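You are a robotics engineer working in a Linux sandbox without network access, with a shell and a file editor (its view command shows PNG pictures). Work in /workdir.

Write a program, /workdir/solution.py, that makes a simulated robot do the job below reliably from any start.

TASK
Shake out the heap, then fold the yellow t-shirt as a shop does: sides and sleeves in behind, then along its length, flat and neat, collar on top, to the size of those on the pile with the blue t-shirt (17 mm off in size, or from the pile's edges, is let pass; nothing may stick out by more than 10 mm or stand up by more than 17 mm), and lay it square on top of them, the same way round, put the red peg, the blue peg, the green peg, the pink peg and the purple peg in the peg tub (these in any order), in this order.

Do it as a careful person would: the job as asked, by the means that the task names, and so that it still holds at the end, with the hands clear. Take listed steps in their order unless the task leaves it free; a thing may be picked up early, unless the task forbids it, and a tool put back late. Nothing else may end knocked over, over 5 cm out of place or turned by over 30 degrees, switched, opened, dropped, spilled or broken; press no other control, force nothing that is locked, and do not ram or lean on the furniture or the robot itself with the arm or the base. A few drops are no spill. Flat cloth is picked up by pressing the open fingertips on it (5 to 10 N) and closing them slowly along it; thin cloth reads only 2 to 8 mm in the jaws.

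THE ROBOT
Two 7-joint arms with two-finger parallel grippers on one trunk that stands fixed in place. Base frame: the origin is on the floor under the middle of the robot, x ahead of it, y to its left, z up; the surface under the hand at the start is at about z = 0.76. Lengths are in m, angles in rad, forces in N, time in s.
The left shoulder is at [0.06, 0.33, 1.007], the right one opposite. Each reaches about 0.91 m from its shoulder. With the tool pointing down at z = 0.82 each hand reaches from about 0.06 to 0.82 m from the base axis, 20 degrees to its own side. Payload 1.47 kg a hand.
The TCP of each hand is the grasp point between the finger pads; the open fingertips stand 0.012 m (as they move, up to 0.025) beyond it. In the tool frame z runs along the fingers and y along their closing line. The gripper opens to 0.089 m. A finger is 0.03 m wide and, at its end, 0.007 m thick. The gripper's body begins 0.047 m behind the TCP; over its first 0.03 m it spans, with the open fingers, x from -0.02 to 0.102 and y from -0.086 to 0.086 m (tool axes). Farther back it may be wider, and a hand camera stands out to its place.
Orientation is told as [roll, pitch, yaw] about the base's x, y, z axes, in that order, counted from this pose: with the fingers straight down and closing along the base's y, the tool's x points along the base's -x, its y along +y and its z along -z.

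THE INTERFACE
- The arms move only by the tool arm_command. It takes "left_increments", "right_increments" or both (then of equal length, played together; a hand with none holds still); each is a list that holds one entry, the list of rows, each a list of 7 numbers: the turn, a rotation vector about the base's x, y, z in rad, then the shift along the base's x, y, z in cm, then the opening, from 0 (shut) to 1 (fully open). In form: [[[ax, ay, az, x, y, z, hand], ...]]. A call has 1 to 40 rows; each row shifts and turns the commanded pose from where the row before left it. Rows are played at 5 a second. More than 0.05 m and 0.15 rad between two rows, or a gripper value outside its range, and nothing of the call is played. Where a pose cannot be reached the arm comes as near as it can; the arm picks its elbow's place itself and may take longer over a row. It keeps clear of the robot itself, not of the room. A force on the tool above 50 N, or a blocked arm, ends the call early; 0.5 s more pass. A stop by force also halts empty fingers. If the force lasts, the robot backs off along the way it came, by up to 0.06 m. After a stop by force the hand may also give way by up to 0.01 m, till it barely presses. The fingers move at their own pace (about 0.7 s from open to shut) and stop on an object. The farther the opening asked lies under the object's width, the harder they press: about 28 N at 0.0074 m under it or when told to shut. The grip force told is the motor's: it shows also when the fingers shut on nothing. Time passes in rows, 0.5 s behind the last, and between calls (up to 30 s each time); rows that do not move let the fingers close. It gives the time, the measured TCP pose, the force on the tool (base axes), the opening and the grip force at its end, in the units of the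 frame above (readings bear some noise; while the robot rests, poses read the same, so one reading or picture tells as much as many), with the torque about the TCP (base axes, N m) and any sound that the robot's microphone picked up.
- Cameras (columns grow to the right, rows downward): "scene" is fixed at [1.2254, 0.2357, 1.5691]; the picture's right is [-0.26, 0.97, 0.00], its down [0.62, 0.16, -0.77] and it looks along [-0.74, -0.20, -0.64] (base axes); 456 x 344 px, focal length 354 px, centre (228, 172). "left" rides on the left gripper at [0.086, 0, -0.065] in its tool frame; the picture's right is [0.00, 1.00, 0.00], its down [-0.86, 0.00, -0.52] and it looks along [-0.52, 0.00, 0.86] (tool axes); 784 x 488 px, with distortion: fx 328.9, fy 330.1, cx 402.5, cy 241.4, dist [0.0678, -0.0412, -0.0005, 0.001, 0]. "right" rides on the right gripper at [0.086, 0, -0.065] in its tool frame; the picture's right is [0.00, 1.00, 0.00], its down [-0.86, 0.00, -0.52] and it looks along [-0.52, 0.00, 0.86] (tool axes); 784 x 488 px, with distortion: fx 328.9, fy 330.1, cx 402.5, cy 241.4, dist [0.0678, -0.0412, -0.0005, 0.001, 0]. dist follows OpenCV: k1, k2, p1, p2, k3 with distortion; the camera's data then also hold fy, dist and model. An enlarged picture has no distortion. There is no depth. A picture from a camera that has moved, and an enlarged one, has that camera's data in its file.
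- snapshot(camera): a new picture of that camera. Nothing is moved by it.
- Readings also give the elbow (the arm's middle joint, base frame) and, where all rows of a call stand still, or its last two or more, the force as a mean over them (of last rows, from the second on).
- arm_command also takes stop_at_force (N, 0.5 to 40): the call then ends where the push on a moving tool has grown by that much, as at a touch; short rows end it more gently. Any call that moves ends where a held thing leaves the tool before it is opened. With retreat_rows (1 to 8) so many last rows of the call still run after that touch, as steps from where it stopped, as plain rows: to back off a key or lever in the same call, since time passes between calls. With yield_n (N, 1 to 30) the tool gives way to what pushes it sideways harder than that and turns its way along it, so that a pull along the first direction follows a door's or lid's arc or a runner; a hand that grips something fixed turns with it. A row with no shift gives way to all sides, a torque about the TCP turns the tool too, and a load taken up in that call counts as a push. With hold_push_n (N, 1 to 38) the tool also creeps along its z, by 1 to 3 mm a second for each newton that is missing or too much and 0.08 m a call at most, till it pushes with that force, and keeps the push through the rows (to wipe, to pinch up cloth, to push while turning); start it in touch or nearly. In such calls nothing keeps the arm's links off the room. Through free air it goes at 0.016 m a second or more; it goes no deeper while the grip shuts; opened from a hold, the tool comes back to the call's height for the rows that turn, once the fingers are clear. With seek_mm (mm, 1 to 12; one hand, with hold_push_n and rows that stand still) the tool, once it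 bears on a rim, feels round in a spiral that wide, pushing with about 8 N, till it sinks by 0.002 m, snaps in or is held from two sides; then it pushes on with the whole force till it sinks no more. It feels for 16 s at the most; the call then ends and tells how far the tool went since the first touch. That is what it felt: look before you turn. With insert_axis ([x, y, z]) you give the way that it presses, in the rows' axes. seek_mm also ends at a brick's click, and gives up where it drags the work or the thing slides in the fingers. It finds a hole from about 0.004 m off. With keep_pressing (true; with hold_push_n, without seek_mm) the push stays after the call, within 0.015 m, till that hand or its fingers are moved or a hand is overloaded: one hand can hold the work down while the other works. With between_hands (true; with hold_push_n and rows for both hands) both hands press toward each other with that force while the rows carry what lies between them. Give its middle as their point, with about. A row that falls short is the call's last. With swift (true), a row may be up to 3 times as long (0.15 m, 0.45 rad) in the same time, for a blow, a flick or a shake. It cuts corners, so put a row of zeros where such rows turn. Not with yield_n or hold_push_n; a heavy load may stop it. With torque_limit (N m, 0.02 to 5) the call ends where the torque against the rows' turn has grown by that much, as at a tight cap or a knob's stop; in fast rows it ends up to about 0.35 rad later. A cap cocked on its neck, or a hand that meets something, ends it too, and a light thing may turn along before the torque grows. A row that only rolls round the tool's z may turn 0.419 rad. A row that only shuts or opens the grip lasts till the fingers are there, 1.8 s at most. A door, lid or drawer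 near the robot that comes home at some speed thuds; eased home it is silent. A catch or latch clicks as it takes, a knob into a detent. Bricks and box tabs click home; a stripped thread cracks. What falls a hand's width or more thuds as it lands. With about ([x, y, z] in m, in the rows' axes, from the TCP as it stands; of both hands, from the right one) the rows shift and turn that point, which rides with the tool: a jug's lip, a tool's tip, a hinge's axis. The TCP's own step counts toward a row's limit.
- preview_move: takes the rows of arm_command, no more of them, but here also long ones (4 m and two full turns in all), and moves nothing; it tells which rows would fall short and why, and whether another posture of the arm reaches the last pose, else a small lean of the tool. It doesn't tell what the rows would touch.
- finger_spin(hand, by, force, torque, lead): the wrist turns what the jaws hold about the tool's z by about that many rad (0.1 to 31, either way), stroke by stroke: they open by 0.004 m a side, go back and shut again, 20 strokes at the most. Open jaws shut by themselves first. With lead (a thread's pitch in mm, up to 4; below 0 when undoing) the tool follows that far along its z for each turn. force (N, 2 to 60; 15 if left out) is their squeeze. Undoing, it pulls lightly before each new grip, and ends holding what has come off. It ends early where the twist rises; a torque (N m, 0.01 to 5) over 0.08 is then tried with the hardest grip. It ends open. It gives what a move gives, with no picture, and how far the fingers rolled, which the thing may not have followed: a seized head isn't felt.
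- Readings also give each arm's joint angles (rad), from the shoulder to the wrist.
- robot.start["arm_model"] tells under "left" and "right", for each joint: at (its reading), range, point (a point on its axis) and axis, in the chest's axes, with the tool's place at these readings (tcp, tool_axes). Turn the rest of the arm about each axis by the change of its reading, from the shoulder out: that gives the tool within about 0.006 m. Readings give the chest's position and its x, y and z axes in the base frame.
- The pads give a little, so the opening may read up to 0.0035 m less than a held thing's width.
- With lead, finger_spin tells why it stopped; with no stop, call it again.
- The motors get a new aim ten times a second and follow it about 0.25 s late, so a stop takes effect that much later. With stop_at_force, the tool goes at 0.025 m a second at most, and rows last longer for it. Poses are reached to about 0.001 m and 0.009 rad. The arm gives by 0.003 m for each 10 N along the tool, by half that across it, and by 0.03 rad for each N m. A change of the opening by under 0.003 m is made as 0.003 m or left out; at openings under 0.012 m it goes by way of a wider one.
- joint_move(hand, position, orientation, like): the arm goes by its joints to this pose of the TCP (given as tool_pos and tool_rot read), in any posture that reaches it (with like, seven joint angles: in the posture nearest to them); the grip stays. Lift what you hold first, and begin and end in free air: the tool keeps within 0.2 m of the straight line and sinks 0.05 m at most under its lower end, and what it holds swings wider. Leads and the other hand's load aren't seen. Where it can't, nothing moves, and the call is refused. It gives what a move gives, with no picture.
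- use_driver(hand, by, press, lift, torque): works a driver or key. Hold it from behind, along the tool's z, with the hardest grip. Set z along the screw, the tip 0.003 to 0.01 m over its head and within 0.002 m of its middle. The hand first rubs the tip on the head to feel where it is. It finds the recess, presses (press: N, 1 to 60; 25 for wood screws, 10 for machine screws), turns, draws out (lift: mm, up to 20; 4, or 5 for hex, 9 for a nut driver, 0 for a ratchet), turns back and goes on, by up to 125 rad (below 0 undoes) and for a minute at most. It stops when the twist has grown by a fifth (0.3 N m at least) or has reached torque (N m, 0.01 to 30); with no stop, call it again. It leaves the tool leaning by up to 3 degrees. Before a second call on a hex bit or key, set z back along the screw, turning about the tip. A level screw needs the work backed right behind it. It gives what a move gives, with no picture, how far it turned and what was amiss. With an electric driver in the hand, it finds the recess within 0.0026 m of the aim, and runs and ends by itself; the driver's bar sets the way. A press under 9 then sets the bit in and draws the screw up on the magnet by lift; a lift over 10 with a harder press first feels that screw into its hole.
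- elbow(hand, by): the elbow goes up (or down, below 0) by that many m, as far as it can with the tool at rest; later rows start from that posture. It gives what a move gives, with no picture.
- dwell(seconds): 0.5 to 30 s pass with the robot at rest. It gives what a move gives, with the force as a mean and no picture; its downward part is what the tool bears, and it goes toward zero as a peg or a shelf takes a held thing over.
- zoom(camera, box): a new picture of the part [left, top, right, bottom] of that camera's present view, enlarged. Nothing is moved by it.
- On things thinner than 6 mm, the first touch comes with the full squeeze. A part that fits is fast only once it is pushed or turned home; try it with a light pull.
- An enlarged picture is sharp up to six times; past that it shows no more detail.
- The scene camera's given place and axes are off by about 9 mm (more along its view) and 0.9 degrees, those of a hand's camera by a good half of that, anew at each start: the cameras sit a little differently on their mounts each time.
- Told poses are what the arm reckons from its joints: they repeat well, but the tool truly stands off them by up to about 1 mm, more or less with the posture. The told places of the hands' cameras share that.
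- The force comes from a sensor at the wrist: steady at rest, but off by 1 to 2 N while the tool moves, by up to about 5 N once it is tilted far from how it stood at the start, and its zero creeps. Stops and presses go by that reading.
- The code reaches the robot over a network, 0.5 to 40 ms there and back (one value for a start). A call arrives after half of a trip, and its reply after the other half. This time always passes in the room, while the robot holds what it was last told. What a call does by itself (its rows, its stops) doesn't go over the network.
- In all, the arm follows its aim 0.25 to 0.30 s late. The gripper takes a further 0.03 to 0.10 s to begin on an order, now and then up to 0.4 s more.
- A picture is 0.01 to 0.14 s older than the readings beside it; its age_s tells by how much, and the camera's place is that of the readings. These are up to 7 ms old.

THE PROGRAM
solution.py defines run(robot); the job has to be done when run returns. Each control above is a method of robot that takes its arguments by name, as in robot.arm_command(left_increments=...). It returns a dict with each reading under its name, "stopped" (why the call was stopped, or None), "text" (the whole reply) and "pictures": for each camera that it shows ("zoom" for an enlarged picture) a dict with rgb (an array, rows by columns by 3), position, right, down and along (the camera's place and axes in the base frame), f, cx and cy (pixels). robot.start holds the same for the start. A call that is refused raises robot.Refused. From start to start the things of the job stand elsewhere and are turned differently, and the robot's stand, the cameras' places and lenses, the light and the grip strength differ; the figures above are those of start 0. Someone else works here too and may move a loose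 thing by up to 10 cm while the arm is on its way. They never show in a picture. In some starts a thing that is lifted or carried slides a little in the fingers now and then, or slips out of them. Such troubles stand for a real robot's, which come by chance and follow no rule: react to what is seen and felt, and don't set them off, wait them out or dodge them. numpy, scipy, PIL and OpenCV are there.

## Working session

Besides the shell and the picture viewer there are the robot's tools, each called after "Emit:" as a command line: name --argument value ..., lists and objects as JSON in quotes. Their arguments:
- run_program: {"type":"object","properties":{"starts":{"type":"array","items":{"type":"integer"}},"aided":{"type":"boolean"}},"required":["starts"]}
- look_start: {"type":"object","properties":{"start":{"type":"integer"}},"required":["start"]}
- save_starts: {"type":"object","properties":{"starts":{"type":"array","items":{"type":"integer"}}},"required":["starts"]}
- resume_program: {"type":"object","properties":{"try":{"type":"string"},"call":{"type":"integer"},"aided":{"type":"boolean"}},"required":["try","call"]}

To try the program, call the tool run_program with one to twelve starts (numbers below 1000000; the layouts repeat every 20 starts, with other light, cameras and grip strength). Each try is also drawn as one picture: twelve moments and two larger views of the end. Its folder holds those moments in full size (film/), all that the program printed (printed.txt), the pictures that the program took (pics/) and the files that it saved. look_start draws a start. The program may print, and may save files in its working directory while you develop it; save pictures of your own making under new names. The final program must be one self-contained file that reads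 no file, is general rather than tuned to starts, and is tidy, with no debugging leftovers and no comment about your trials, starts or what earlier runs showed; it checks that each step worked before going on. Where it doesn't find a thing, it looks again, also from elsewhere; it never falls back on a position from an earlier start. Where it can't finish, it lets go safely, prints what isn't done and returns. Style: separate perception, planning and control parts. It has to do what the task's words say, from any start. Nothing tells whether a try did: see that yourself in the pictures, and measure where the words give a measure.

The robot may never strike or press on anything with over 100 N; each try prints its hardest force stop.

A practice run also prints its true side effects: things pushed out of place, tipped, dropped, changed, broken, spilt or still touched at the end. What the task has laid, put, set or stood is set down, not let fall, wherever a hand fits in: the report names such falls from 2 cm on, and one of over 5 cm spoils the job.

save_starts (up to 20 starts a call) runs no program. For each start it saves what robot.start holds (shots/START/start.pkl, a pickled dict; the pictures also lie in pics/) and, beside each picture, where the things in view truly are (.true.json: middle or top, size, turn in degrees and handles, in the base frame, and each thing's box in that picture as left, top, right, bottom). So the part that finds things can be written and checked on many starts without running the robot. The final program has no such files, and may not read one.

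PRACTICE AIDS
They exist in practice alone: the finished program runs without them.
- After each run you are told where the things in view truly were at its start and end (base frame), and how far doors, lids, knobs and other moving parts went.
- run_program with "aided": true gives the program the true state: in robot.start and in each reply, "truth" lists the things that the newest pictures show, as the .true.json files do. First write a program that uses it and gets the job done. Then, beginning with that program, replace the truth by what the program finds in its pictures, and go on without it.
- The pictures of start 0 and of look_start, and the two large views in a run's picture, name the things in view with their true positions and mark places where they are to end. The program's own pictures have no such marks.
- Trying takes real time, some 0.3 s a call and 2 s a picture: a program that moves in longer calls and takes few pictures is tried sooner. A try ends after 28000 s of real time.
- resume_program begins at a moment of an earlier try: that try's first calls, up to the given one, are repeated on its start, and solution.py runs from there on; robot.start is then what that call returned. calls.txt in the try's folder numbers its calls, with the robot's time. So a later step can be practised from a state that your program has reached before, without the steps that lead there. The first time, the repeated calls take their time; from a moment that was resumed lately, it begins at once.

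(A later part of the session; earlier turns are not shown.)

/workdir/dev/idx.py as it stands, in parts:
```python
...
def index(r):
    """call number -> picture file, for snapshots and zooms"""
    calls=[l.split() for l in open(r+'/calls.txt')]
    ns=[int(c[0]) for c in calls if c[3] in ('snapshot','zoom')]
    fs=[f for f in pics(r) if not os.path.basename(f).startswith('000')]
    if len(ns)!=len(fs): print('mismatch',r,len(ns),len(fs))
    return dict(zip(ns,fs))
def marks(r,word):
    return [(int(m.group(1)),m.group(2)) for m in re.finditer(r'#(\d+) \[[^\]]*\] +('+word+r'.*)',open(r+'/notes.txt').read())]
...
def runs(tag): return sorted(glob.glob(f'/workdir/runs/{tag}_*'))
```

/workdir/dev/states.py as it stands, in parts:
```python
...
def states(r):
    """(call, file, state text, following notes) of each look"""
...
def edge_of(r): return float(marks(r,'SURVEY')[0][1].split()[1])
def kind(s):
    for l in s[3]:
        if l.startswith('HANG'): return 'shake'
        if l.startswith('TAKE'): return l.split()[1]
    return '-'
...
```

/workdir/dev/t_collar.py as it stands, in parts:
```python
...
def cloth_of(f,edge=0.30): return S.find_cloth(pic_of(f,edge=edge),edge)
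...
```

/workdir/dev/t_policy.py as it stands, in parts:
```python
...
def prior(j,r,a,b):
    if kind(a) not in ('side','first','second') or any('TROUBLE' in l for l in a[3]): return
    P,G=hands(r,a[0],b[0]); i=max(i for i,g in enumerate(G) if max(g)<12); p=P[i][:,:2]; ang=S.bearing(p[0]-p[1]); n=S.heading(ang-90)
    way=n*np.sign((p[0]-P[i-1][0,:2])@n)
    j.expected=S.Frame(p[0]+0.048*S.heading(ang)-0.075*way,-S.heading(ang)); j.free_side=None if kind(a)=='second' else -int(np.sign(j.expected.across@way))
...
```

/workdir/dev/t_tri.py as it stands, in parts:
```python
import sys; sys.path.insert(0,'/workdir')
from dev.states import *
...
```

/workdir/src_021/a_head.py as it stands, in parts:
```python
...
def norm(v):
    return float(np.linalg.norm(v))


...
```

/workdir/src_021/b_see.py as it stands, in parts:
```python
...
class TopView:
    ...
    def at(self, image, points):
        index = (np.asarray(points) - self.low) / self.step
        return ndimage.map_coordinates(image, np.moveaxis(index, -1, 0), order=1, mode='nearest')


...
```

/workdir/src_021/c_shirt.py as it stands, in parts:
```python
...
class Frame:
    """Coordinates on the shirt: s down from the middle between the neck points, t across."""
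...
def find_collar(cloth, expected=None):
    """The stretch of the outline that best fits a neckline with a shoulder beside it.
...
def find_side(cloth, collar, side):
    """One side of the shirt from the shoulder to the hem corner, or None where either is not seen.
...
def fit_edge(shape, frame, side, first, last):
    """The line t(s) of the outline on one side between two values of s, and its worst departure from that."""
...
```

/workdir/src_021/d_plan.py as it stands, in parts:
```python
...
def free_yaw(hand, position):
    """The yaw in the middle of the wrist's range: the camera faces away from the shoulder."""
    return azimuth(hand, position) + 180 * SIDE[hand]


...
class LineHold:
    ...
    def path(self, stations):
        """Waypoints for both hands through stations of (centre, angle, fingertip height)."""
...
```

View /tmp/a.png

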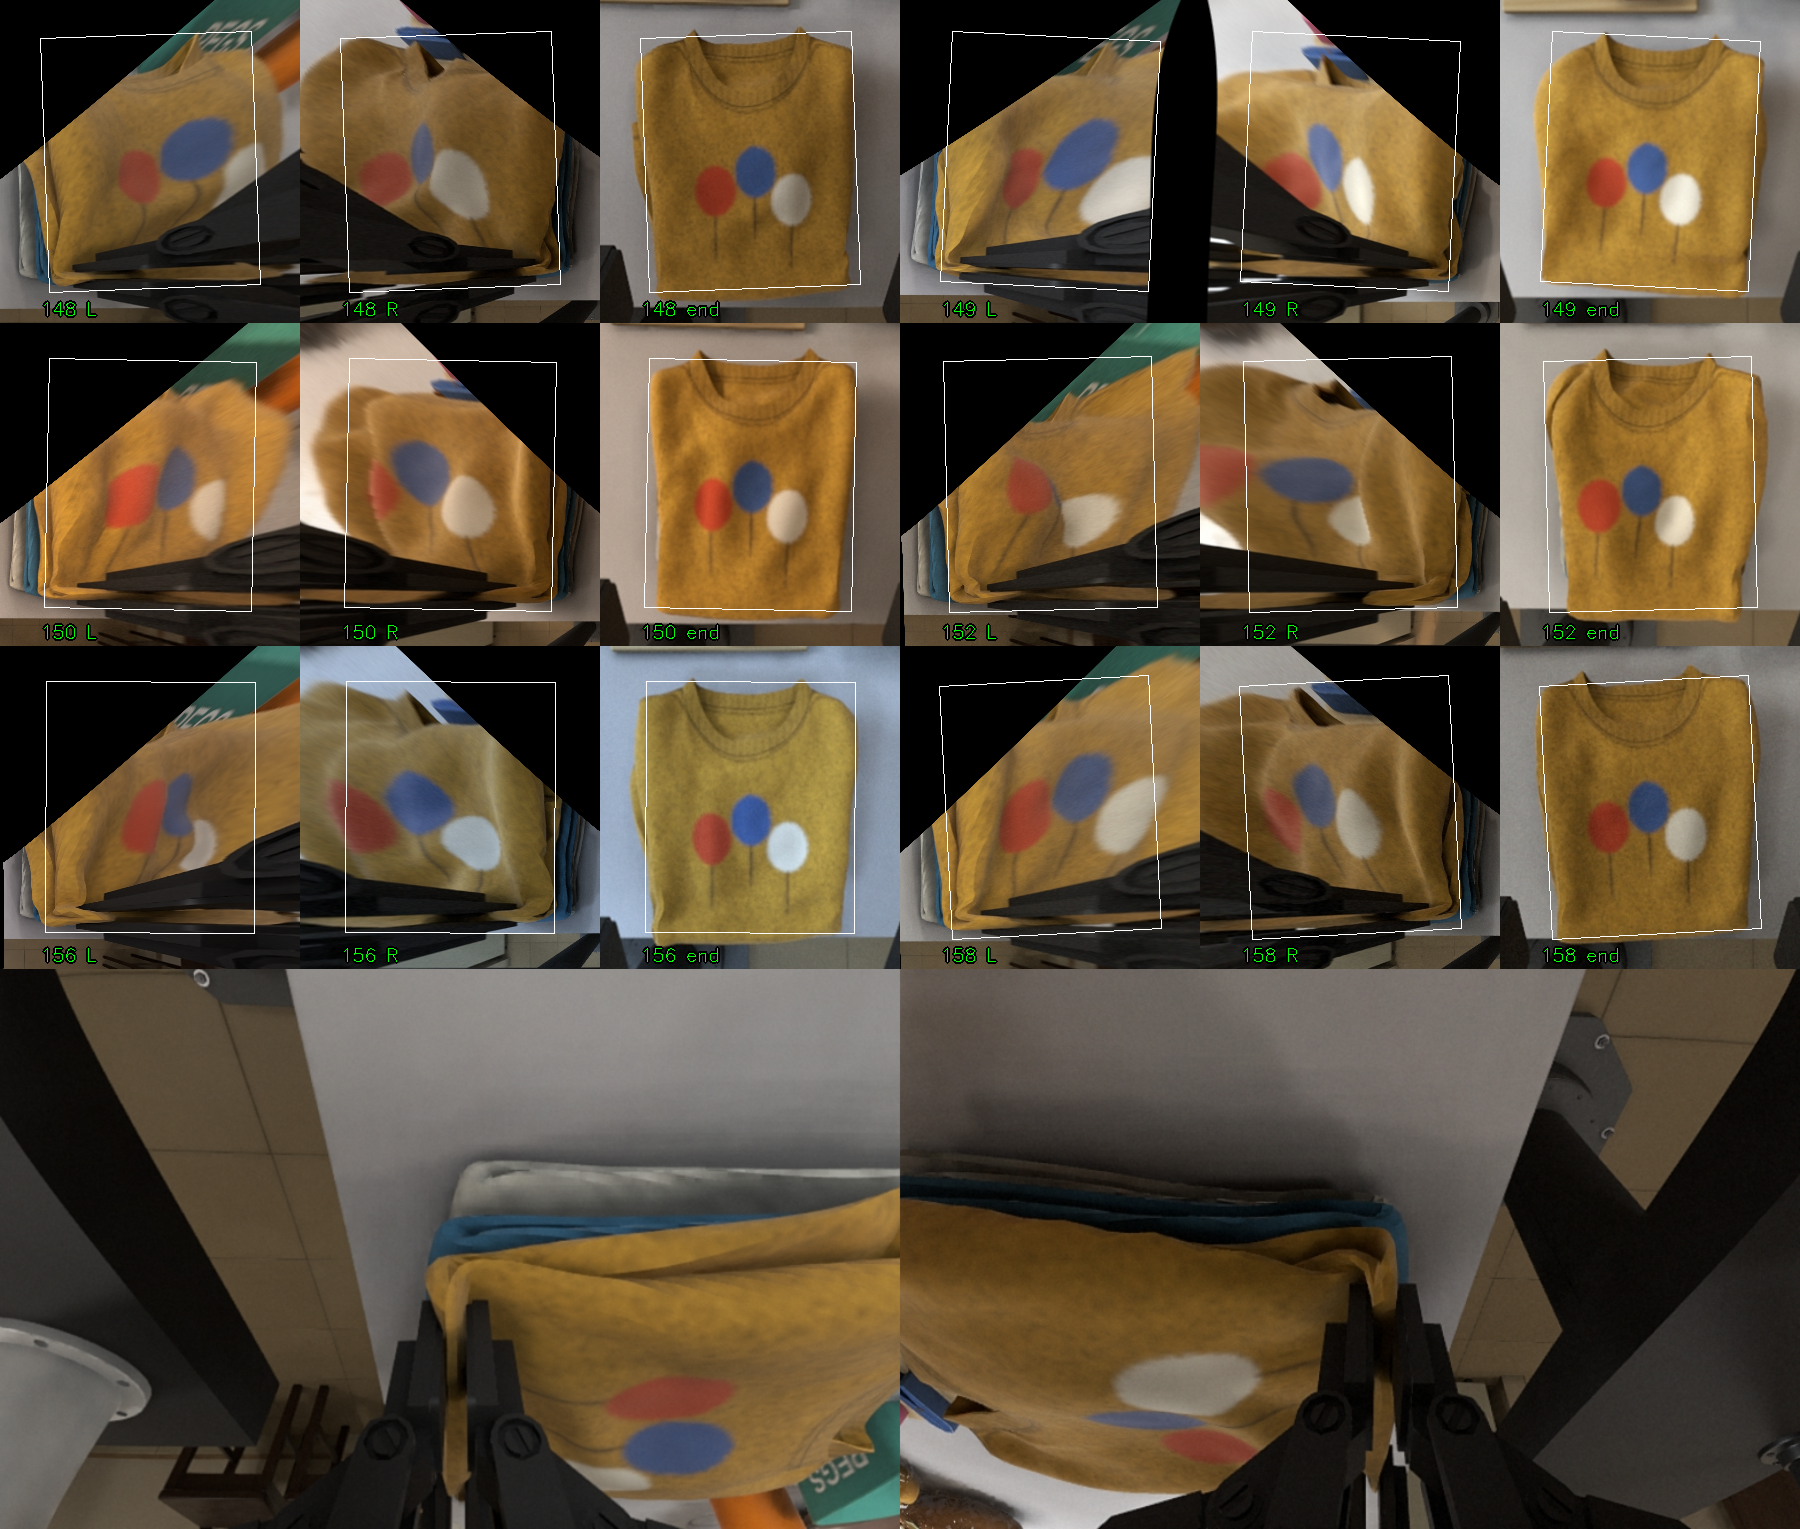

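```bash
cd /workdir && cat > /tmp/m.py <<'E'
import sys; sys.path.insert(0,'/workdir')
from dev.t_policy import *
rows=[]; ims=[]
for r in runs('021'):
    ss=states(r); V=[(n,eval(l[l.index('{'):])) for n,l in marks(r,'VAR')]
    for a,s in zip(ss,ss[1:]):
        if kind(a)!='first': continue
        v=[x for n,x in V if n<=a[0]][-1]
        c=cloth_of(s[1],edge_of(r)); j=Job(); prior(j,r,a,s)
        col=S.find_collar(c,j.expected); sg=j.free_side
        err=col.shoulder_error[sg]; col.shoulder_error[sg]=0
        d=S.find_side(c,col,sg)
        if not d: print(r[-3:],s[0],'no side'); continue
        hem=d.frame.at(S.BODY_LENGTH,0); fr=S.Frame(col.frame.origin,hem-col.frame.origin); L=S.norm(hem-fr.origin)
        line,wav=S.fit_edge(c,fr,-sg,0.06,L-0.025); folds=-sg*np.polyval(line,[0.048,L-0.022])
        plan=(0.188-np.array([v['shoulder'],v['hem']]))/2+0.003
        tk=[l for l in a[3] if l.startswith('TAKE')][0]
        rows.append((sg,*(folds-plan)))
        print(r[-3:],s[0],'free',sg,'prev',ss[ss.index(a)-1][3] and kind(ss[ss.index(a)-1]),'dev',((folds-plan)*1000).round(),'L %d wav %.1f sherr %.1f siderr %.1f clean %d half %.0f'%(L*1000,wav*1000,err*1000,d.error*1000,d.clean,col.half_width*1000),'->',kind(s),tk[tk.index('gaps'):])
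R=np.array(rows)
for sg in (1,-1): print(sg,(np.median(R[R[:,0]==sg,1:],0)*1000).round(1),(R[R[:,0]==sg,1:].std(0)*1000).round(1))
E
python3 /tmp/m.py
```

```text
148 80 free -1 prev side dev [-3. -0.] L 438 wav 1.8 sherr 2.2 siderr 1.0 clean 1 half 52 -> second gaps 0.0043 0.0043
148 187 free -1 prev side dev [-14. -54.] L 372 wav 5.1 sherr 2.1 siderr 7.1 clean 0 half 54 -> side gaps 0.0043 0.0031
149 62 free 1 prev side dev [-6.  9.] L 441 wav 2.6 sherr 1.9 siderr 1.1 clean 1 half 51 -> second gaps 0.004 0.0043
149 97 free 1 prev side dev [-1.  3.] L 443 wav 7.1 sherr 1.1 siderr 1.1 clean 1 half 49 -> second gaps 0.0036 0.0043
149 202 free 1 prev side dev [ 7. -2.] L 437 wav 6.4 sherr 1.6 siderr 1.4 clean 1 half 53 -> second gaps 0.0043 0.0052
150 64 free 1 prev side dev [-4. -2.] L 426 wav 2.3 sherr 1.1 siderr 0.8 clean 1 half 50 -> second gaps 0.0036 0.0043
150 157 free -1 prev side dev [3. 7.] L 433 wav 2.1 sherr 1.9 siderr 2.0 clean 1 half 53 -> second gaps 0.0059 0.0043
150 185 free -1 prev side dev [2. 3.] L 436 wav 1.6 sherr 3.9 siderr 1.3 clean 1 half 53 -> side gaps 0.0043 0.005
150 205 free -1 prev side dev [10.  4.] L 441 wav 2.2 sherr 2.3 siderr 0.9 clean 1 half 55 -> first gaps 0.004 0.0043
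150 213 free 1 prev first dev [3. 6.] L 438 wav 2.2 sherr 1.4 siderr 1.2 clean 1 half 55 -> second gaps 0.0043 0.0053
151 228 free -1 prev side dev [ 5. -6.] L 435 wav 10.9 sherr 3.1 siderr 1.6 clean 1 half 53 -> first gaps 0.0043 0.0053
152 82 free -1 prev side dev [ 3. 12.] L 445 wav 6.0 sherr 2.9 siderr 0.5 clean 1 half 52 -> second gaps 0.004 0.0044
152 117 free 1 prev side dev [-7. -3.] L 441 wav 3.0 sherr 1.1 siderr 0.9 clean 1 half 48 -> second gaps 0.0044 0.0056
153 62 free 1 prev side dev [-3.  1.] L 437 wav 1.9 sherr 1.2 siderr 0.8 clean 1 half 50 -> second gaps 0.0045 0.0045
155 104 free -1 prev side dev [-4. -9.] L 426 wav 3.3 sherr 1.5 siderr 1.9 clean 1 half 54 -> second gaps 0.0048 0.0044
155 177 free -1 prev side dev [1. 3.] L 431 wav 2.7 sherr 1.4 siderr 1.8 clean 1 half 50 -> second gaps 0.0044 0.0054
156 190 free -1 prev side dev [15. 20.] L 447 wav 4.7 sherr 2.0 siderr 3.4 clean 0 half 52 -> side gaps 0.004 0.004
156 208 free -1 prev side dev [10. 16.] L 453 wav 3.1 sherr 1.4 siderr 1.3 clean 1 half 52 -> second gaps 0.0044 0.0044
157 62 free 1 prev side dev [  3. -10.] L 425 wav 5.4 sherr 1.3 siderr 1.3 clean 1 half 50 -> second gaps 0.0036 0.004
157 160 free -1 prev side dev [-6.  5.] L 424 wav 1.6 sherr 2.2 siderr 1.2 clean 1 half 54 -> second gaps 0.004 0.0036
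157 205 free -1 prev side dev [12. -3.] L 424 wav 4.3 sherr 2.6 siderr 0.6 clean 1 half 52 -> second gaps 0.0043 0.0043
158 95 free 1 prev side dev [-11. -24.] L 407 wav 12.0 sherr 1.8 siderr 2.8 clean 1 half 51 -> first gaps 0.0043 0.0048
158 103 free -1 prev first dev [ 4. -1.] L 431 wav 2.0 sherr 3.3 siderr 1.1 clean 1 half 54 -> second gaps 0.0036 0.0036
158 191 free 1 prev side dev [ 4. -1.] L 437 wav 2.8 sherr 4.2 siderr 0.8 clean 1 half 55 -> side gaps 0.0048 0.0052
158 209 free 1 prev side dev [19. -2.] L 439 wav 2.4 sherr 2.4 siderr 1.0 clean 1 half 54 -> first gaps 0.0052 0.0048
158 217 free -1 prev first dev [11.  5.] L 437 wav 1.4 sherr 1.2 siderr 1.5 clean 1 half 51 -> second gaps 0.0043 0.0056
1 [-0.8 -1.9] [7.6 8.2]
-1 [3.2 3. ] [ 7.5 16.2]
```

```bash
cd /workdir; wc -l src/*.py dev/harness.py dev/main.py; cat dev/build.sh; cat src/a_head.py src/b_see.py
```

```text
   66 src/a_head.py
  193 src/b_see.py
  192 src/c_shirt.py
   74 src/c_things.py
  206 src/d_plan.py
  166 src/e_plan.py
  163 src/f_move.py
   75 src/g_look.py
  333 src/h_job.py
   90 src/i_pegs.py
   16 src/z_run.py
   24 dev/harness.py
   34 dev/main.py
 1632 total
#!/bin/bash
# usage: build.sh [main.py]   (development build)
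cd /workdir; cat src/[a-z]_*.py dev/harness.py "${@:-dev/main.py}" > solution.py; python3 -m py_compile solution.py && python3 -m pyflakes solution.py 2>/dev/null; wc -l solution.py
"""Shake out and fold the yellow t-shirt, lay it on the pile, then put the pegs in the tub."""
import itertools
from collections import namedtuple

import cv2
import numpy as np
from scipy import ndimage
from scipy.optimize import least_squares
from scipy.spatial.transform import Rotation

TABLE_Z = 0.76
HANDS = ('left', 'right')
SIDE = {'left': 1, 'right': -1}
SHOULDER = {'left': np.array([0.06, 0.33, 1.007]), 'right': np.array([0.06, -0.33, 1.007])}
FULL_GAP = 0.089
CAMERA_MOUNT = np.array([0.086, 0.0, -0.065])
CAMERA_TILT = 31.0
TOOL_DOWN = np.diag([-1.0, 1.0, -1.0])

# The cut of the t-shirt.
NECK_HALF = 0.053
BODY_HALF = 0.157
BODY_LENGTH = 0.43
FOLD_ANGLE = 37.0

# The other things; hues are in degrees.
PILE_HUES = (188, 222)
PILE_RIM = 0.004
TUB_HUES = (141, 180)
PEG_HUES = {'red': (353, 374), 'blue': (208, 236), 'green': (95, 138), 'pink': (318, 351), 'purple': (252, 300)}
TUB_HEIGHT = 0.05
PEG_LENGTH = 0.074


class Trouble(Exception):
    """A step did not go as planned."""


def vec(*values):
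    return np.array(values, float)


def norm(v):
    return float(np.linalg.norm(v))


def unit(v):
    return np.asarray(v, float) / (norm(v) + 1e-12)


def heading(degrees):
    return vec(np.cos(np.radians(degrees)), np.sin(np.radians(degrees)))


def bearing(v):
    return float(np.degrees(np.arctan2(v[1], v[0])))


def normal(v):
    """The vector turned a quarter turn anticlockwise."""
    return vec(-v[1], v[0])


def nearest_angle(angle, reference, period=360.0):
    return reference + (angle - reference + period / 2) % period - period / 2


# ---------------------------------------------------------------- perception: cameras


class Picture:
    """A camera's picture, with the correction of its mount and its white applied."""

    def __init__(self, data, mount=np.zeros(6), white=np.ones(3)):
        self.rgb = np.ascontiguousarray(data['rgb'], np.uint8)
        self.white = white
        axes = np.array([data['right'], data['down'], data['along']], float).T
        self.origin = np.array(data['position'], float) + axes @ mount[:3]
        self.axes = axes @ Rotation.from_rotvec(mount[3:]).as_matrix()
        self.lens = np.array([[data['f'], 0, data['cx'] - 0.5],
                              [0, data.get('fy', data['f']), data['cy'] - 0.5], [0, 0, 1]])
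        self.dist = np.array(data.get('dist', np.zeros(5)), float)

    def project(self, points):
        local = (np.asarray(points, float) - self.origin) @ self.axes
        depth = np.maximum(local[..., 2], 1e-3)
        x, y = local[..., 0] / depth, local[..., 1] / depth
        r2 = x * x + y * y
        k1, k2, p1, p2, k3 = self.dist
        radial = 1 + r2 * (k1 + r2 * (k2 + r2 * k3))
        u = self.lens[0, 0] * (x * radial + 2 * p1 * x * y + p2 * (r2 + 2 * x * x)) + self.lens[0, 2]
        v = self.lens[1, 1] * (y * radial + p1 * (r2 + 2 * y * y) + 2 * p2 * x * y) + self.lens[1, 2]
        return np.where((r2 < 2.3)[..., None], np.stack([u, v], -1), -1e4)

    def local_rays(self, pixels):
        flat = cv2.undistortPoints(np.asarray(pixels, float).reshape(-1, 1, 2), self.lens, self.dist)
        rays = np.c_[flat.reshape(-1, 2), np.ones(len(flat))]
        return rays / np.linalg.norm(rays, axis=1)[:, None]

    def sample(self, points):
        """White-balanced colours at a grid of points in the room; black outside the picture."""
        pixels = self.project(points).astype(np.float32)
        colours = cv2.remap(self.rgb, pixels[..., 0], pixels[..., 1], cv2.INTER_LINEAR)
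        return (colours / self.white).astype(np.float32)


class TopView:
    """A picture redrawn on a level plane: rows run along x, columns along y."""

    def __init__(self, picture, low, high, z=TABLE_Z, step=0.001):
        self.low, self.step, self.z = np.asarray(low, float), step, z
        x, y = np.meshgrid(np.arange(low[0], high[0], step), np.arange(low[1], high[1], step), indexing='ij')
        self.points = np.dstack([x, y])
        self.colours = picture.sample(np.dstack([x, y, np.full_like(x, z)]))

    def outline(self, mask):
        """The anticlockwise outer contour of a one-piece mask, in metres."""
        contours, _ = cv2.findContours(mask.astype(np.uint8), cv2.RETR_EXTERNAL, cv2.CHAIN_APPROX_NONE)
        points = self.low + self.step * max(contours, key=cv2.contourArea)[:, 0, ::-1]
        return points if cv2.contourArea(points.astype(np.float32), True) > 0 else points[::-1]

    def at(self, image, points):
        index = (np.asarray(points) - self.low) / self.step
        return ndimage.map_coordinates(image, np.moveaxis(index, -1, 0), order=1, mode='nearest')


def closest_approach(origin_a, rays_a, origin_b, rays_b):
    """Where pairs of unit rays come nearest: the midpoints and the signed gaps."""
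    base = origin_b - origin_a
    cross = np.cross(rays_a, rays_b)
    square = np.maximum((cross ** 2).sum(-1), 1e-12)
    along_a = (np.cross(base, rays_b) * cross).sum(-1) / square
    along_b = (np.cross(base, rays_a) * cross).sum(-1) / square
    middle = (origin_a + rays_a * along_a[..., None] + origin_b + rays_b * along_b[..., None]) / 2
    return middle, (base * cross).sum(-1) / np.sqrt(square)


def calibrate_mount(shots):
    """The shift and turn of a hand camera on its mount that make its pictures of the table agree."""
    pictures = [Picture(shot) for shot in shots]
    sift = cv2.SIFT_create(nfeatures=2500, contrastThreshold=0.015)
    features = [sift.detectAndCompute(cv2.cvtColor(p.rgb, cv2.COLOR_RGB2GRAY), None) for p in pictures]
    pairs = []
    for i, j in itertools.combinations(range(len(shots)), 2):
        if min(len(features[i][0]), len(features[j][0])) < 10:
            continue
        matches = [best for best, second in cv2.BFMatcher().knnMatch(features[i][1], features[j][1], k=2)
                   if best.distance < 0.75 * second.distance]
        if not matches:
            continue
        a, b = pictures[i], pictures[j]
        rays_a = a.local_rays([features[i][0][m.queryIdx].pt for m in matches])
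        rays_b = b.local_rays([features[j][0][m.trainIdx].pt for m in matches])
        points, gaps = closest_approach(a.origin, rays_a @ a.axes.T, b.origin, rays_b @ b.axes.T)
        good = (np.abs(gaps) < 0.03) & (np.abs(points[:, 2] - TABLE_Z - 0.04) < 0.11)
        pairs.append((i, j, rays_a[good], rays_b[good]))

    def residuals(scaled):
        placed = [Picture(shot, scaled * spread) for shot in shots]
        gaps = [closest_approach(placed[i].origin, rays_a @ placed[i].axes.T,
                                 placed[j].origin, rays_b @ placed[j].axes.T)[1]
                for i, j, rays_a, rays_b in pairs]
        return np.concatenate([np.concatenate(gaps) / tolerance, scaled])

    spread = vec(0.004, 0.004, 0.004, 0.007, 0.007, 0.007)
    scaled = np.zeros(6)
    if sum(len(pair[2]) for pair in pairs) >= 25:
        for tolerance in (0.004, 0.0015, 0.0007):
            scaled = least_squares(residuals, scaled, loss='cauchy').x
    return scaled * spread


def table_white(shot, centre):
    """The colour of the table, which is the commonest pale colour round a point of it."""
    colours = TopView(Picture(shot), centre - (0.15, 0.25), centre + (0.2, 0.25), step=0.004).colours.reshape(-1, 3)
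    pale = colours[(colours.min(1) > 0.62 * colours.max(1)) & (colours.max(1) > 60)]
    bright = pale[pale[:, 1] >= np.percentile(pale[:, 1], 30)]
    return np.median(bright, 0)


# ---------------------------------------------------------------- perception: colours and shapes


def is_yellow(colours):
    red, green, blue = np.moveaxis(colours + 0.004, -1, 0)
    return (red > 0.16) & (blue < 0.72 * green) & (blue < 0.56 * red) & (green > 0.58 * red) & (green < 0.93 * red)


def is_table(colours):
    return (colours.min(-1) > 0.82 * colours.max(-1)) & (colours[..., 1] > 0.45)


def has_hue(colours, hues, saturation=0.28):
    hue, vivid, value = np.moveaxis(cv2.cvtColor(colours, cv2.COLOR_RGB2HSV), -1, 0)
    return ((hue - hues[0]) % 360 <= hues[1] - hues[0]) & (vivid > saturation) & (value > 0.1)


def pieces(mask, least=1):
    """The connected pieces of a mask, largest first."""
    count, labels, stats, _ = cv2.connectedComponentsWithStats(mask.astype(np.uint8), connectivity=4)
    order = sorted(range(1, count), key=lambda i: -stats[i, cv2.CC_STAT_AREA])
    return [labels == i for i in order if stats[i, cv2.CC_STAT_AREA] >= least]


def opened(mask, size):
    kernel = cv2.getStructuringElement(cv2.MORPH_ELLIPSE, (size, size))
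    return cv2.morphologyEx(mask.astype(np.uint8), cv2.MORPH_OPEN, kernel) > 0


def closed(mask, size):
    return ~opened(~mask, size)


class Shape:
    """One piece of a top view."""

    def __init__(self, view, mask):
        self.view = view
        self.mask = ndimage.binary_fill_holes(mask)
        self.outline = view.outline(self.mask)
        inside, outside = ndimage.distance_transform_edt(self.mask), ndimage.distance_transform_edt(~self.mask)
        self.depth = view.step * (inside - outside)
        self.area = self.mask.sum() * view.step ** 2
        self.centre = view.points[self.mask].mean(0)

    def depth_at(self, points):
        """How far points lie inside the outline; below zero outside it."""
        return self.view.at(self.depth, points)

    def extreme(self, direction):
        return self.outline[np.argmax(self.outline @ direction)]

    def nearest(self, point):
        return self.outline[np.argmin(np.linalg.norm(self.outline - point, axis=1))]

    def within(self, tip, depth):
        """The point that far inside the shape from a point of its outline."""
        near = self.mask & (np.linalg.norm(self.view.points - tip, axis=-1) < 2 * depth)
        return tip + depth * unit(self.view.points[near].mean(0) - tip)


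# ---------------------------------------------------------------- perception: the table


def find_table_edge(picture):
    """The x of the table's near edge in front of the left arm."""
    view = TopView(picture, (0.1, 0.0), (0.6, 0.45), step=0.002)
    found = pieces(opened(is_table(view.colours), 5), 5000)
    if not found:
        raise Trouble('the table is not in view')
    seen = found[0].any(0)
    return float(np.median(view.points[found[0].argmax(0)[seen], 0, 0]))


def find_free_limit(picture, edge):
    """The least y at which the table is clear of the things that stand before the right arm."""
    view = TopView(picture, (edge + 0.04, -0.3), (edge + 0.44, 0.06), TABLE_Z + 0.01, step=0.002)
    things = pieces(opened(has_hue(view.colours, (0, 360), 0.24), 5), 500)
    return max([-0.07] + [view.points[thing][:, 1].max() for thing in things]) + 0.025
```

```bash
cd /workdir; cat src/c_shirt.py
```

```text
# ---------------------------------------------------------------- perception: the t-shirt

Collar = namedtuple('Collar', 'frame half_width neck_error shoulder_error')
Side = namedtuple('Side', 'sign tip frame clean error')
Panel = namedtuple('Panel', 'frame length width waver')


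class Frame:
    """Coordinates on the shirt: s down from the middle between the neck points, t across."""

    def __init__(self, origin, down):
        self.origin, self.down, self.across = np.asarray(origin, float), unit(down), normal(unit(down))

    def at(self, s, t):
        return self.origin + np.multiply.outer(s, self.down) + np.multiply.outer(t, self.across)

    def of(self, points):
        offset = np.asarray(points) - self.origin
        return offset @ self.down, offset @ self.across


def rms(misfits):
    return float(np.sqrt(np.mean(np.minimum(np.abs(misfits), 0.012) ** 2)))


def find_cloth(picture, edge, z=TABLE_Z + 0.004):
    view = TopView(picture, (edge - 0.03, -0.45), (edge + 0.51, 0.78), z)
    found = pieces(opened(is_yellow(view.colours), 3), 4000)
    if not found:
        raise Trouble('the yellow t-shirt is not in view')
    vivid = view.colours[..., 2] < 0.42 * view.colours[..., 0]
    return Shape(view, max(found, key=lambda piece: (piece & vivid).sum()))


def hanging_view(picture, top, across, half_width, drop):
    """The points and colours of an upright plane that hangs from a point."""
    heights, offsets = np.meshgrid(np.arange(top[2] - drop, top[2] - 0.02, 0.0015),
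                                   np.arange(-half_width, half_width, 0.0015), indexing='ij')
    points = np.dstack([top[:2] + offsets[..., None] * across, heights])
    return points, picture.sample(points)


def find_low_end(picture, holder):
    """The ray from the camera to the lowest end of the cloth that hangs from a point, if that is in view."""
    points, colours = hanging_view(picture, holder, normal(unit(holder[:2] - picture.origin[:2])), 0.14, 0.62)
    heights = points[..., 2]
    found = pieces(opened(is_yellow(colours) & (colours[..., 2] < 0.45 * colours[..., 0]), 3), 150)
    if not found:
        return None
    cloth = max(found[:3], key=lambda piece: (heights[piece] - heights.min()).sum())
    lowest = heights[cloth].min()
    end = points[cloth & (heights < lowest + 0.025)].mean(0)
    end[2] = lowest
    return unit(end - picture.origin)


def printed_area(colours, cloth):
    """How many pixels of a filled mask of the cloth show the print that is on its front."""
    marks = opened(cloth & ~is_yellow(colours) & (colours.max(-1) > 0.3), 5)
    return int(marks.sum())


def hangs_facing(picture, top, across):
    """Whether the shirt that hangs from a line shows its front to a camera."""
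    _, colours = hanging_view(picture, top, across, 0.25, 0.3)
    found = pieces(opened(is_yellow(colours), 3), 2000)
    return bool(found) and printed_area(colours, ndimage.binary_fill_holes(found[0])) > 60


def lies_face_up(cloth, frame):
    s, t = frame.of(cloth.view.points)
    return printed_area(cloth.view.colours, cloth.mask & (np.abs(s - 0.15) < 0.08) & (np.abs(t) < 0.09)) > 350


def find_collar(cloth, expected=None):
    """The stretch of the outline that best fits a neckline with a shoulder beside it.

    Where the shirt is expected to lie in some frame, only the outline near that frame's origin is searched.
    The errors are in metres; those of the shoulders are keyed by the sign of t.
    """
    share = np.linspace(-1, 1, 13)
    beyond = vec(0.006, 0.015, 0.03, 0.045, 0.06, 0.075, 0.09)
    fall = np.interp(beyond, (0, 0.015, 0.082, 0.132), (0, 0.012, 0.046, 0.075))
    probes = vec(-0.004, 0.004)[:, None]

    def misfit(frame, half):
        def along(s, t):
            return (cloth.depth_at(frame.at(s + probes, t + 0 * probes)) - 0.85 * probes).ravel()
        return (along(0.015 * (1 - share ** 2), half * share),
                {side: along(fall, side * (half + beyond)) for side in (1, -1)})

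    def cost(frame, half):
        neck, shoulders = misfit(frame, half)
        better, worse = sorted(rms(values) for values in shoulders.values())
        return 1.5 * rms(neck) + better + 0.15 * worse

    def frame_of(x):
        return Frame(x[:2], heading(np.degrees(x[2])))

    guesses = []
    outline = cloth.outline[::2]
    for i, first in enumerate(outline):
        ahead = np.roll(outline, -i, 0)[:110]
        last = ahead[np.argmax(np.linalg.norm(ahead - first, axis=1) >= 2 * NECK_HALF - 0.003)]
        x = vec(*(first + last) / 2, np.radians(bearing(normal(last - first))), NECK_HALF - 0.0015)
        astray = bool(expected) and (frame_of(x).down @ expected.down < 0.8 or norm(x[:2] - expected.origin) > 0.06)
        guesses.append((cost(frame_of(x), x[3]) + astray, x))
    fits = []
    for _, x in sorted(guesses, key=lambda guess: guess[0])[:8]:
        def residuals(x):
            neck, shoulders = misfit(frame_of(x), x[3])
            return np.r_[1.5 * neck, shoulders[1], shoulders[-1], 0.7 * (x[3] - NECK_HALF)]
        x = least_squares(residuals, x, loss='cauchy', f_scale=0.002, x_scale=(0.01, 0.01, 0.1, 0.01), max_nfev=15).x
        fits.append((cost(frame_of(x), x[3]) + max(0.0, abs(x[3] - NECK_HALF) - 0.007), x))
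    x = min(fits, key=lambda fit: fit[0])[1]
    neck, shoulders = misfit(frame_of(x), x[3])
    return Collar(frame_of(x), x[3], rms(neck), {side: rms(values) for side, values in shoulders.items()})


def is_sound(cloth, collar):
    """Whether a collar fits well enough, with a whole shirt below it, to be believed without other signs."""
    s = collar.frame.of(cloth.outline)[0]
    return (collar.neck_error + min(collar.shoulder_error.values()) < 0.0064
            and cloth.area > 0.07 and s.min() > -0.03 and s.max() > 0.35)


def find_side(cloth, collar, side):
    """One side of the shirt from the shoulder to the hem corner, or None where either is not seen.

    Its frame is fitted to the hem corner; it is clean when that corner and the sleeve lie spread out.
    """
    neck = collar.frame.at(0, side * collar.half_width)
    tip = cloth.extreme(collar.frame.down + 0.8 * side * collar.frame.across)
    astray = norm(tip - collar.frame.at(BODY_LENGTH, side * BODY_HALF))
    if collar.shoulder_error[side] > 0.0036 or abs(norm(tip - neck) - 0.44) > 0.07 or astray > 0.14:
        return None
    cut = np.vstack([np.linspace((-0.15, 0), (-0.015, 0), 8), np.linspace((0, -0.015), (0, -0.09), 6)]) * (1, side)
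    angle = bearing(tip - neck) - side * bearing((BODY_LENGTH, BODY_HALF - NECK_HALF))
    fit = least_squares(lambda x: cloth.depth_at(Frame(x[:2], heading(x[2])).at(*cut.T)), vec(*tip, angle),
                        loss='soft_l1', f_scale=0.003, x_scale=(0.01, 0.01, 5), max_nfev=25)
    corner = Frame(fit.x[:2], heading(fit.x[2]))
    sleeve = collar.frame.at(vec(0.09, 0.14), side * vec(0.16, 0.18))
    clean = (rms(fit.fun) < 0.0032 and corner.down @ collar.frame.down > 0.88
             and abs(norm(corner.origin - neck) - 0.445) < 0.03 and cloth.depth_at(sleeve).min() > 0)
    return Side(side, tip, Frame(corner.at(-BODY_LENGTH, -side * BODY_HALF), corner.down), clean, rms(fit.fun))


def fit_edge(shape, frame, side, first, last):
    """The line t(s) of the outline on one side between two values of s, and its worst departure from that."""
    s, t = frame.of(shape.outline)
    chosen = (s > first) & (s < last) & (side * t > 0.03)
    if chosen.sum() < 20:
        raise Trouble('an edge of the t-shirt is not in view')
    line = np.polyfit(s[chosen], t[chosen], 1)
    return line, float(np.abs(t[chosen] - np.polyval(line, s[chosen])).max())


def fit_panel(shape, down):
    """The place and size of a shirt with its sides folded in, from a rough idea of its direction."""
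    frame = Frame(shape.centre, down)
    for _ in range(3):
        s = frame.of(shape.outline)[0]
        edges = [fit_edge(shape, frame, side, s.min() + 0.055, s.max() - 0.025) for side in (1, -1)]
        slope, offset = (edges[0][0] + edges[1][0]) / 2
        frame = Frame(frame.at(0, offset), frame.down + slope * frame.across)
    s, t = frame.of(shape.outline)
    return Panel(Frame(frame.at(s.min(), 0), frame.down), np.ptp(s) + shape.view.step,
                 np.ptp(t) + shape.view.step, max(edge[1] for edge in edges))


def find_hem(cloth):
    """The shirt's frame from its hem, where that lies straight with both corners free; else None."""
    corners = cv2.approxPolyDP((cloth.outline * 1000).astype(np.float32), 6, True)[:, 0] / 1000
    cut = np.vstack([np.linspace((0, -0.9), (0, 0.9), 11), np.linspace((-0.02, 1), (-0.13, 1), 6),
                     np.linspace((-0.02, -1), (-0.13, -1), 6)])

    def misfit(x):
        return cloth.depth_at(Frame(x[:2], heading(x[2])).at(cut[:, 0], cut[:, 1] * x[3]))

    guesses = [vec(*(first + last) / 2, bearing(last - first) - 90, norm(last - first) / 2)
               for first, last in itertools.permutations(corners, 2) if 0.24 < norm(last - first) < 0.35]
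    fits = [least_squares(misfit, x, loss='soft_l1', f_scale=0.003, x_scale=(0.01, 0.01, 5, 0.01), max_nfev=20)
            for x in sorted(guesses, key=lambda x: rms(misfit(x)))[:6]]
    for fit in sorted(fits, key=lambda fit: rms(fit.fun)):
        frame = Frame(fit.x[:2] - BODY_LENGTH * heading(fit.x[2]), heading(fit.x[2]))
        beyond = frame.of(cloth.outline)[0].max() - BODY_LENGTH
        if rms(fit.fun) < 0.0065 and 0.13 < fit.x[3] < 0.175 and beyond < 0.025 and cloth.area > 0.07:
            note('   hem', rms(fit.fun), fit.x[3])
            return frame
    return None
```

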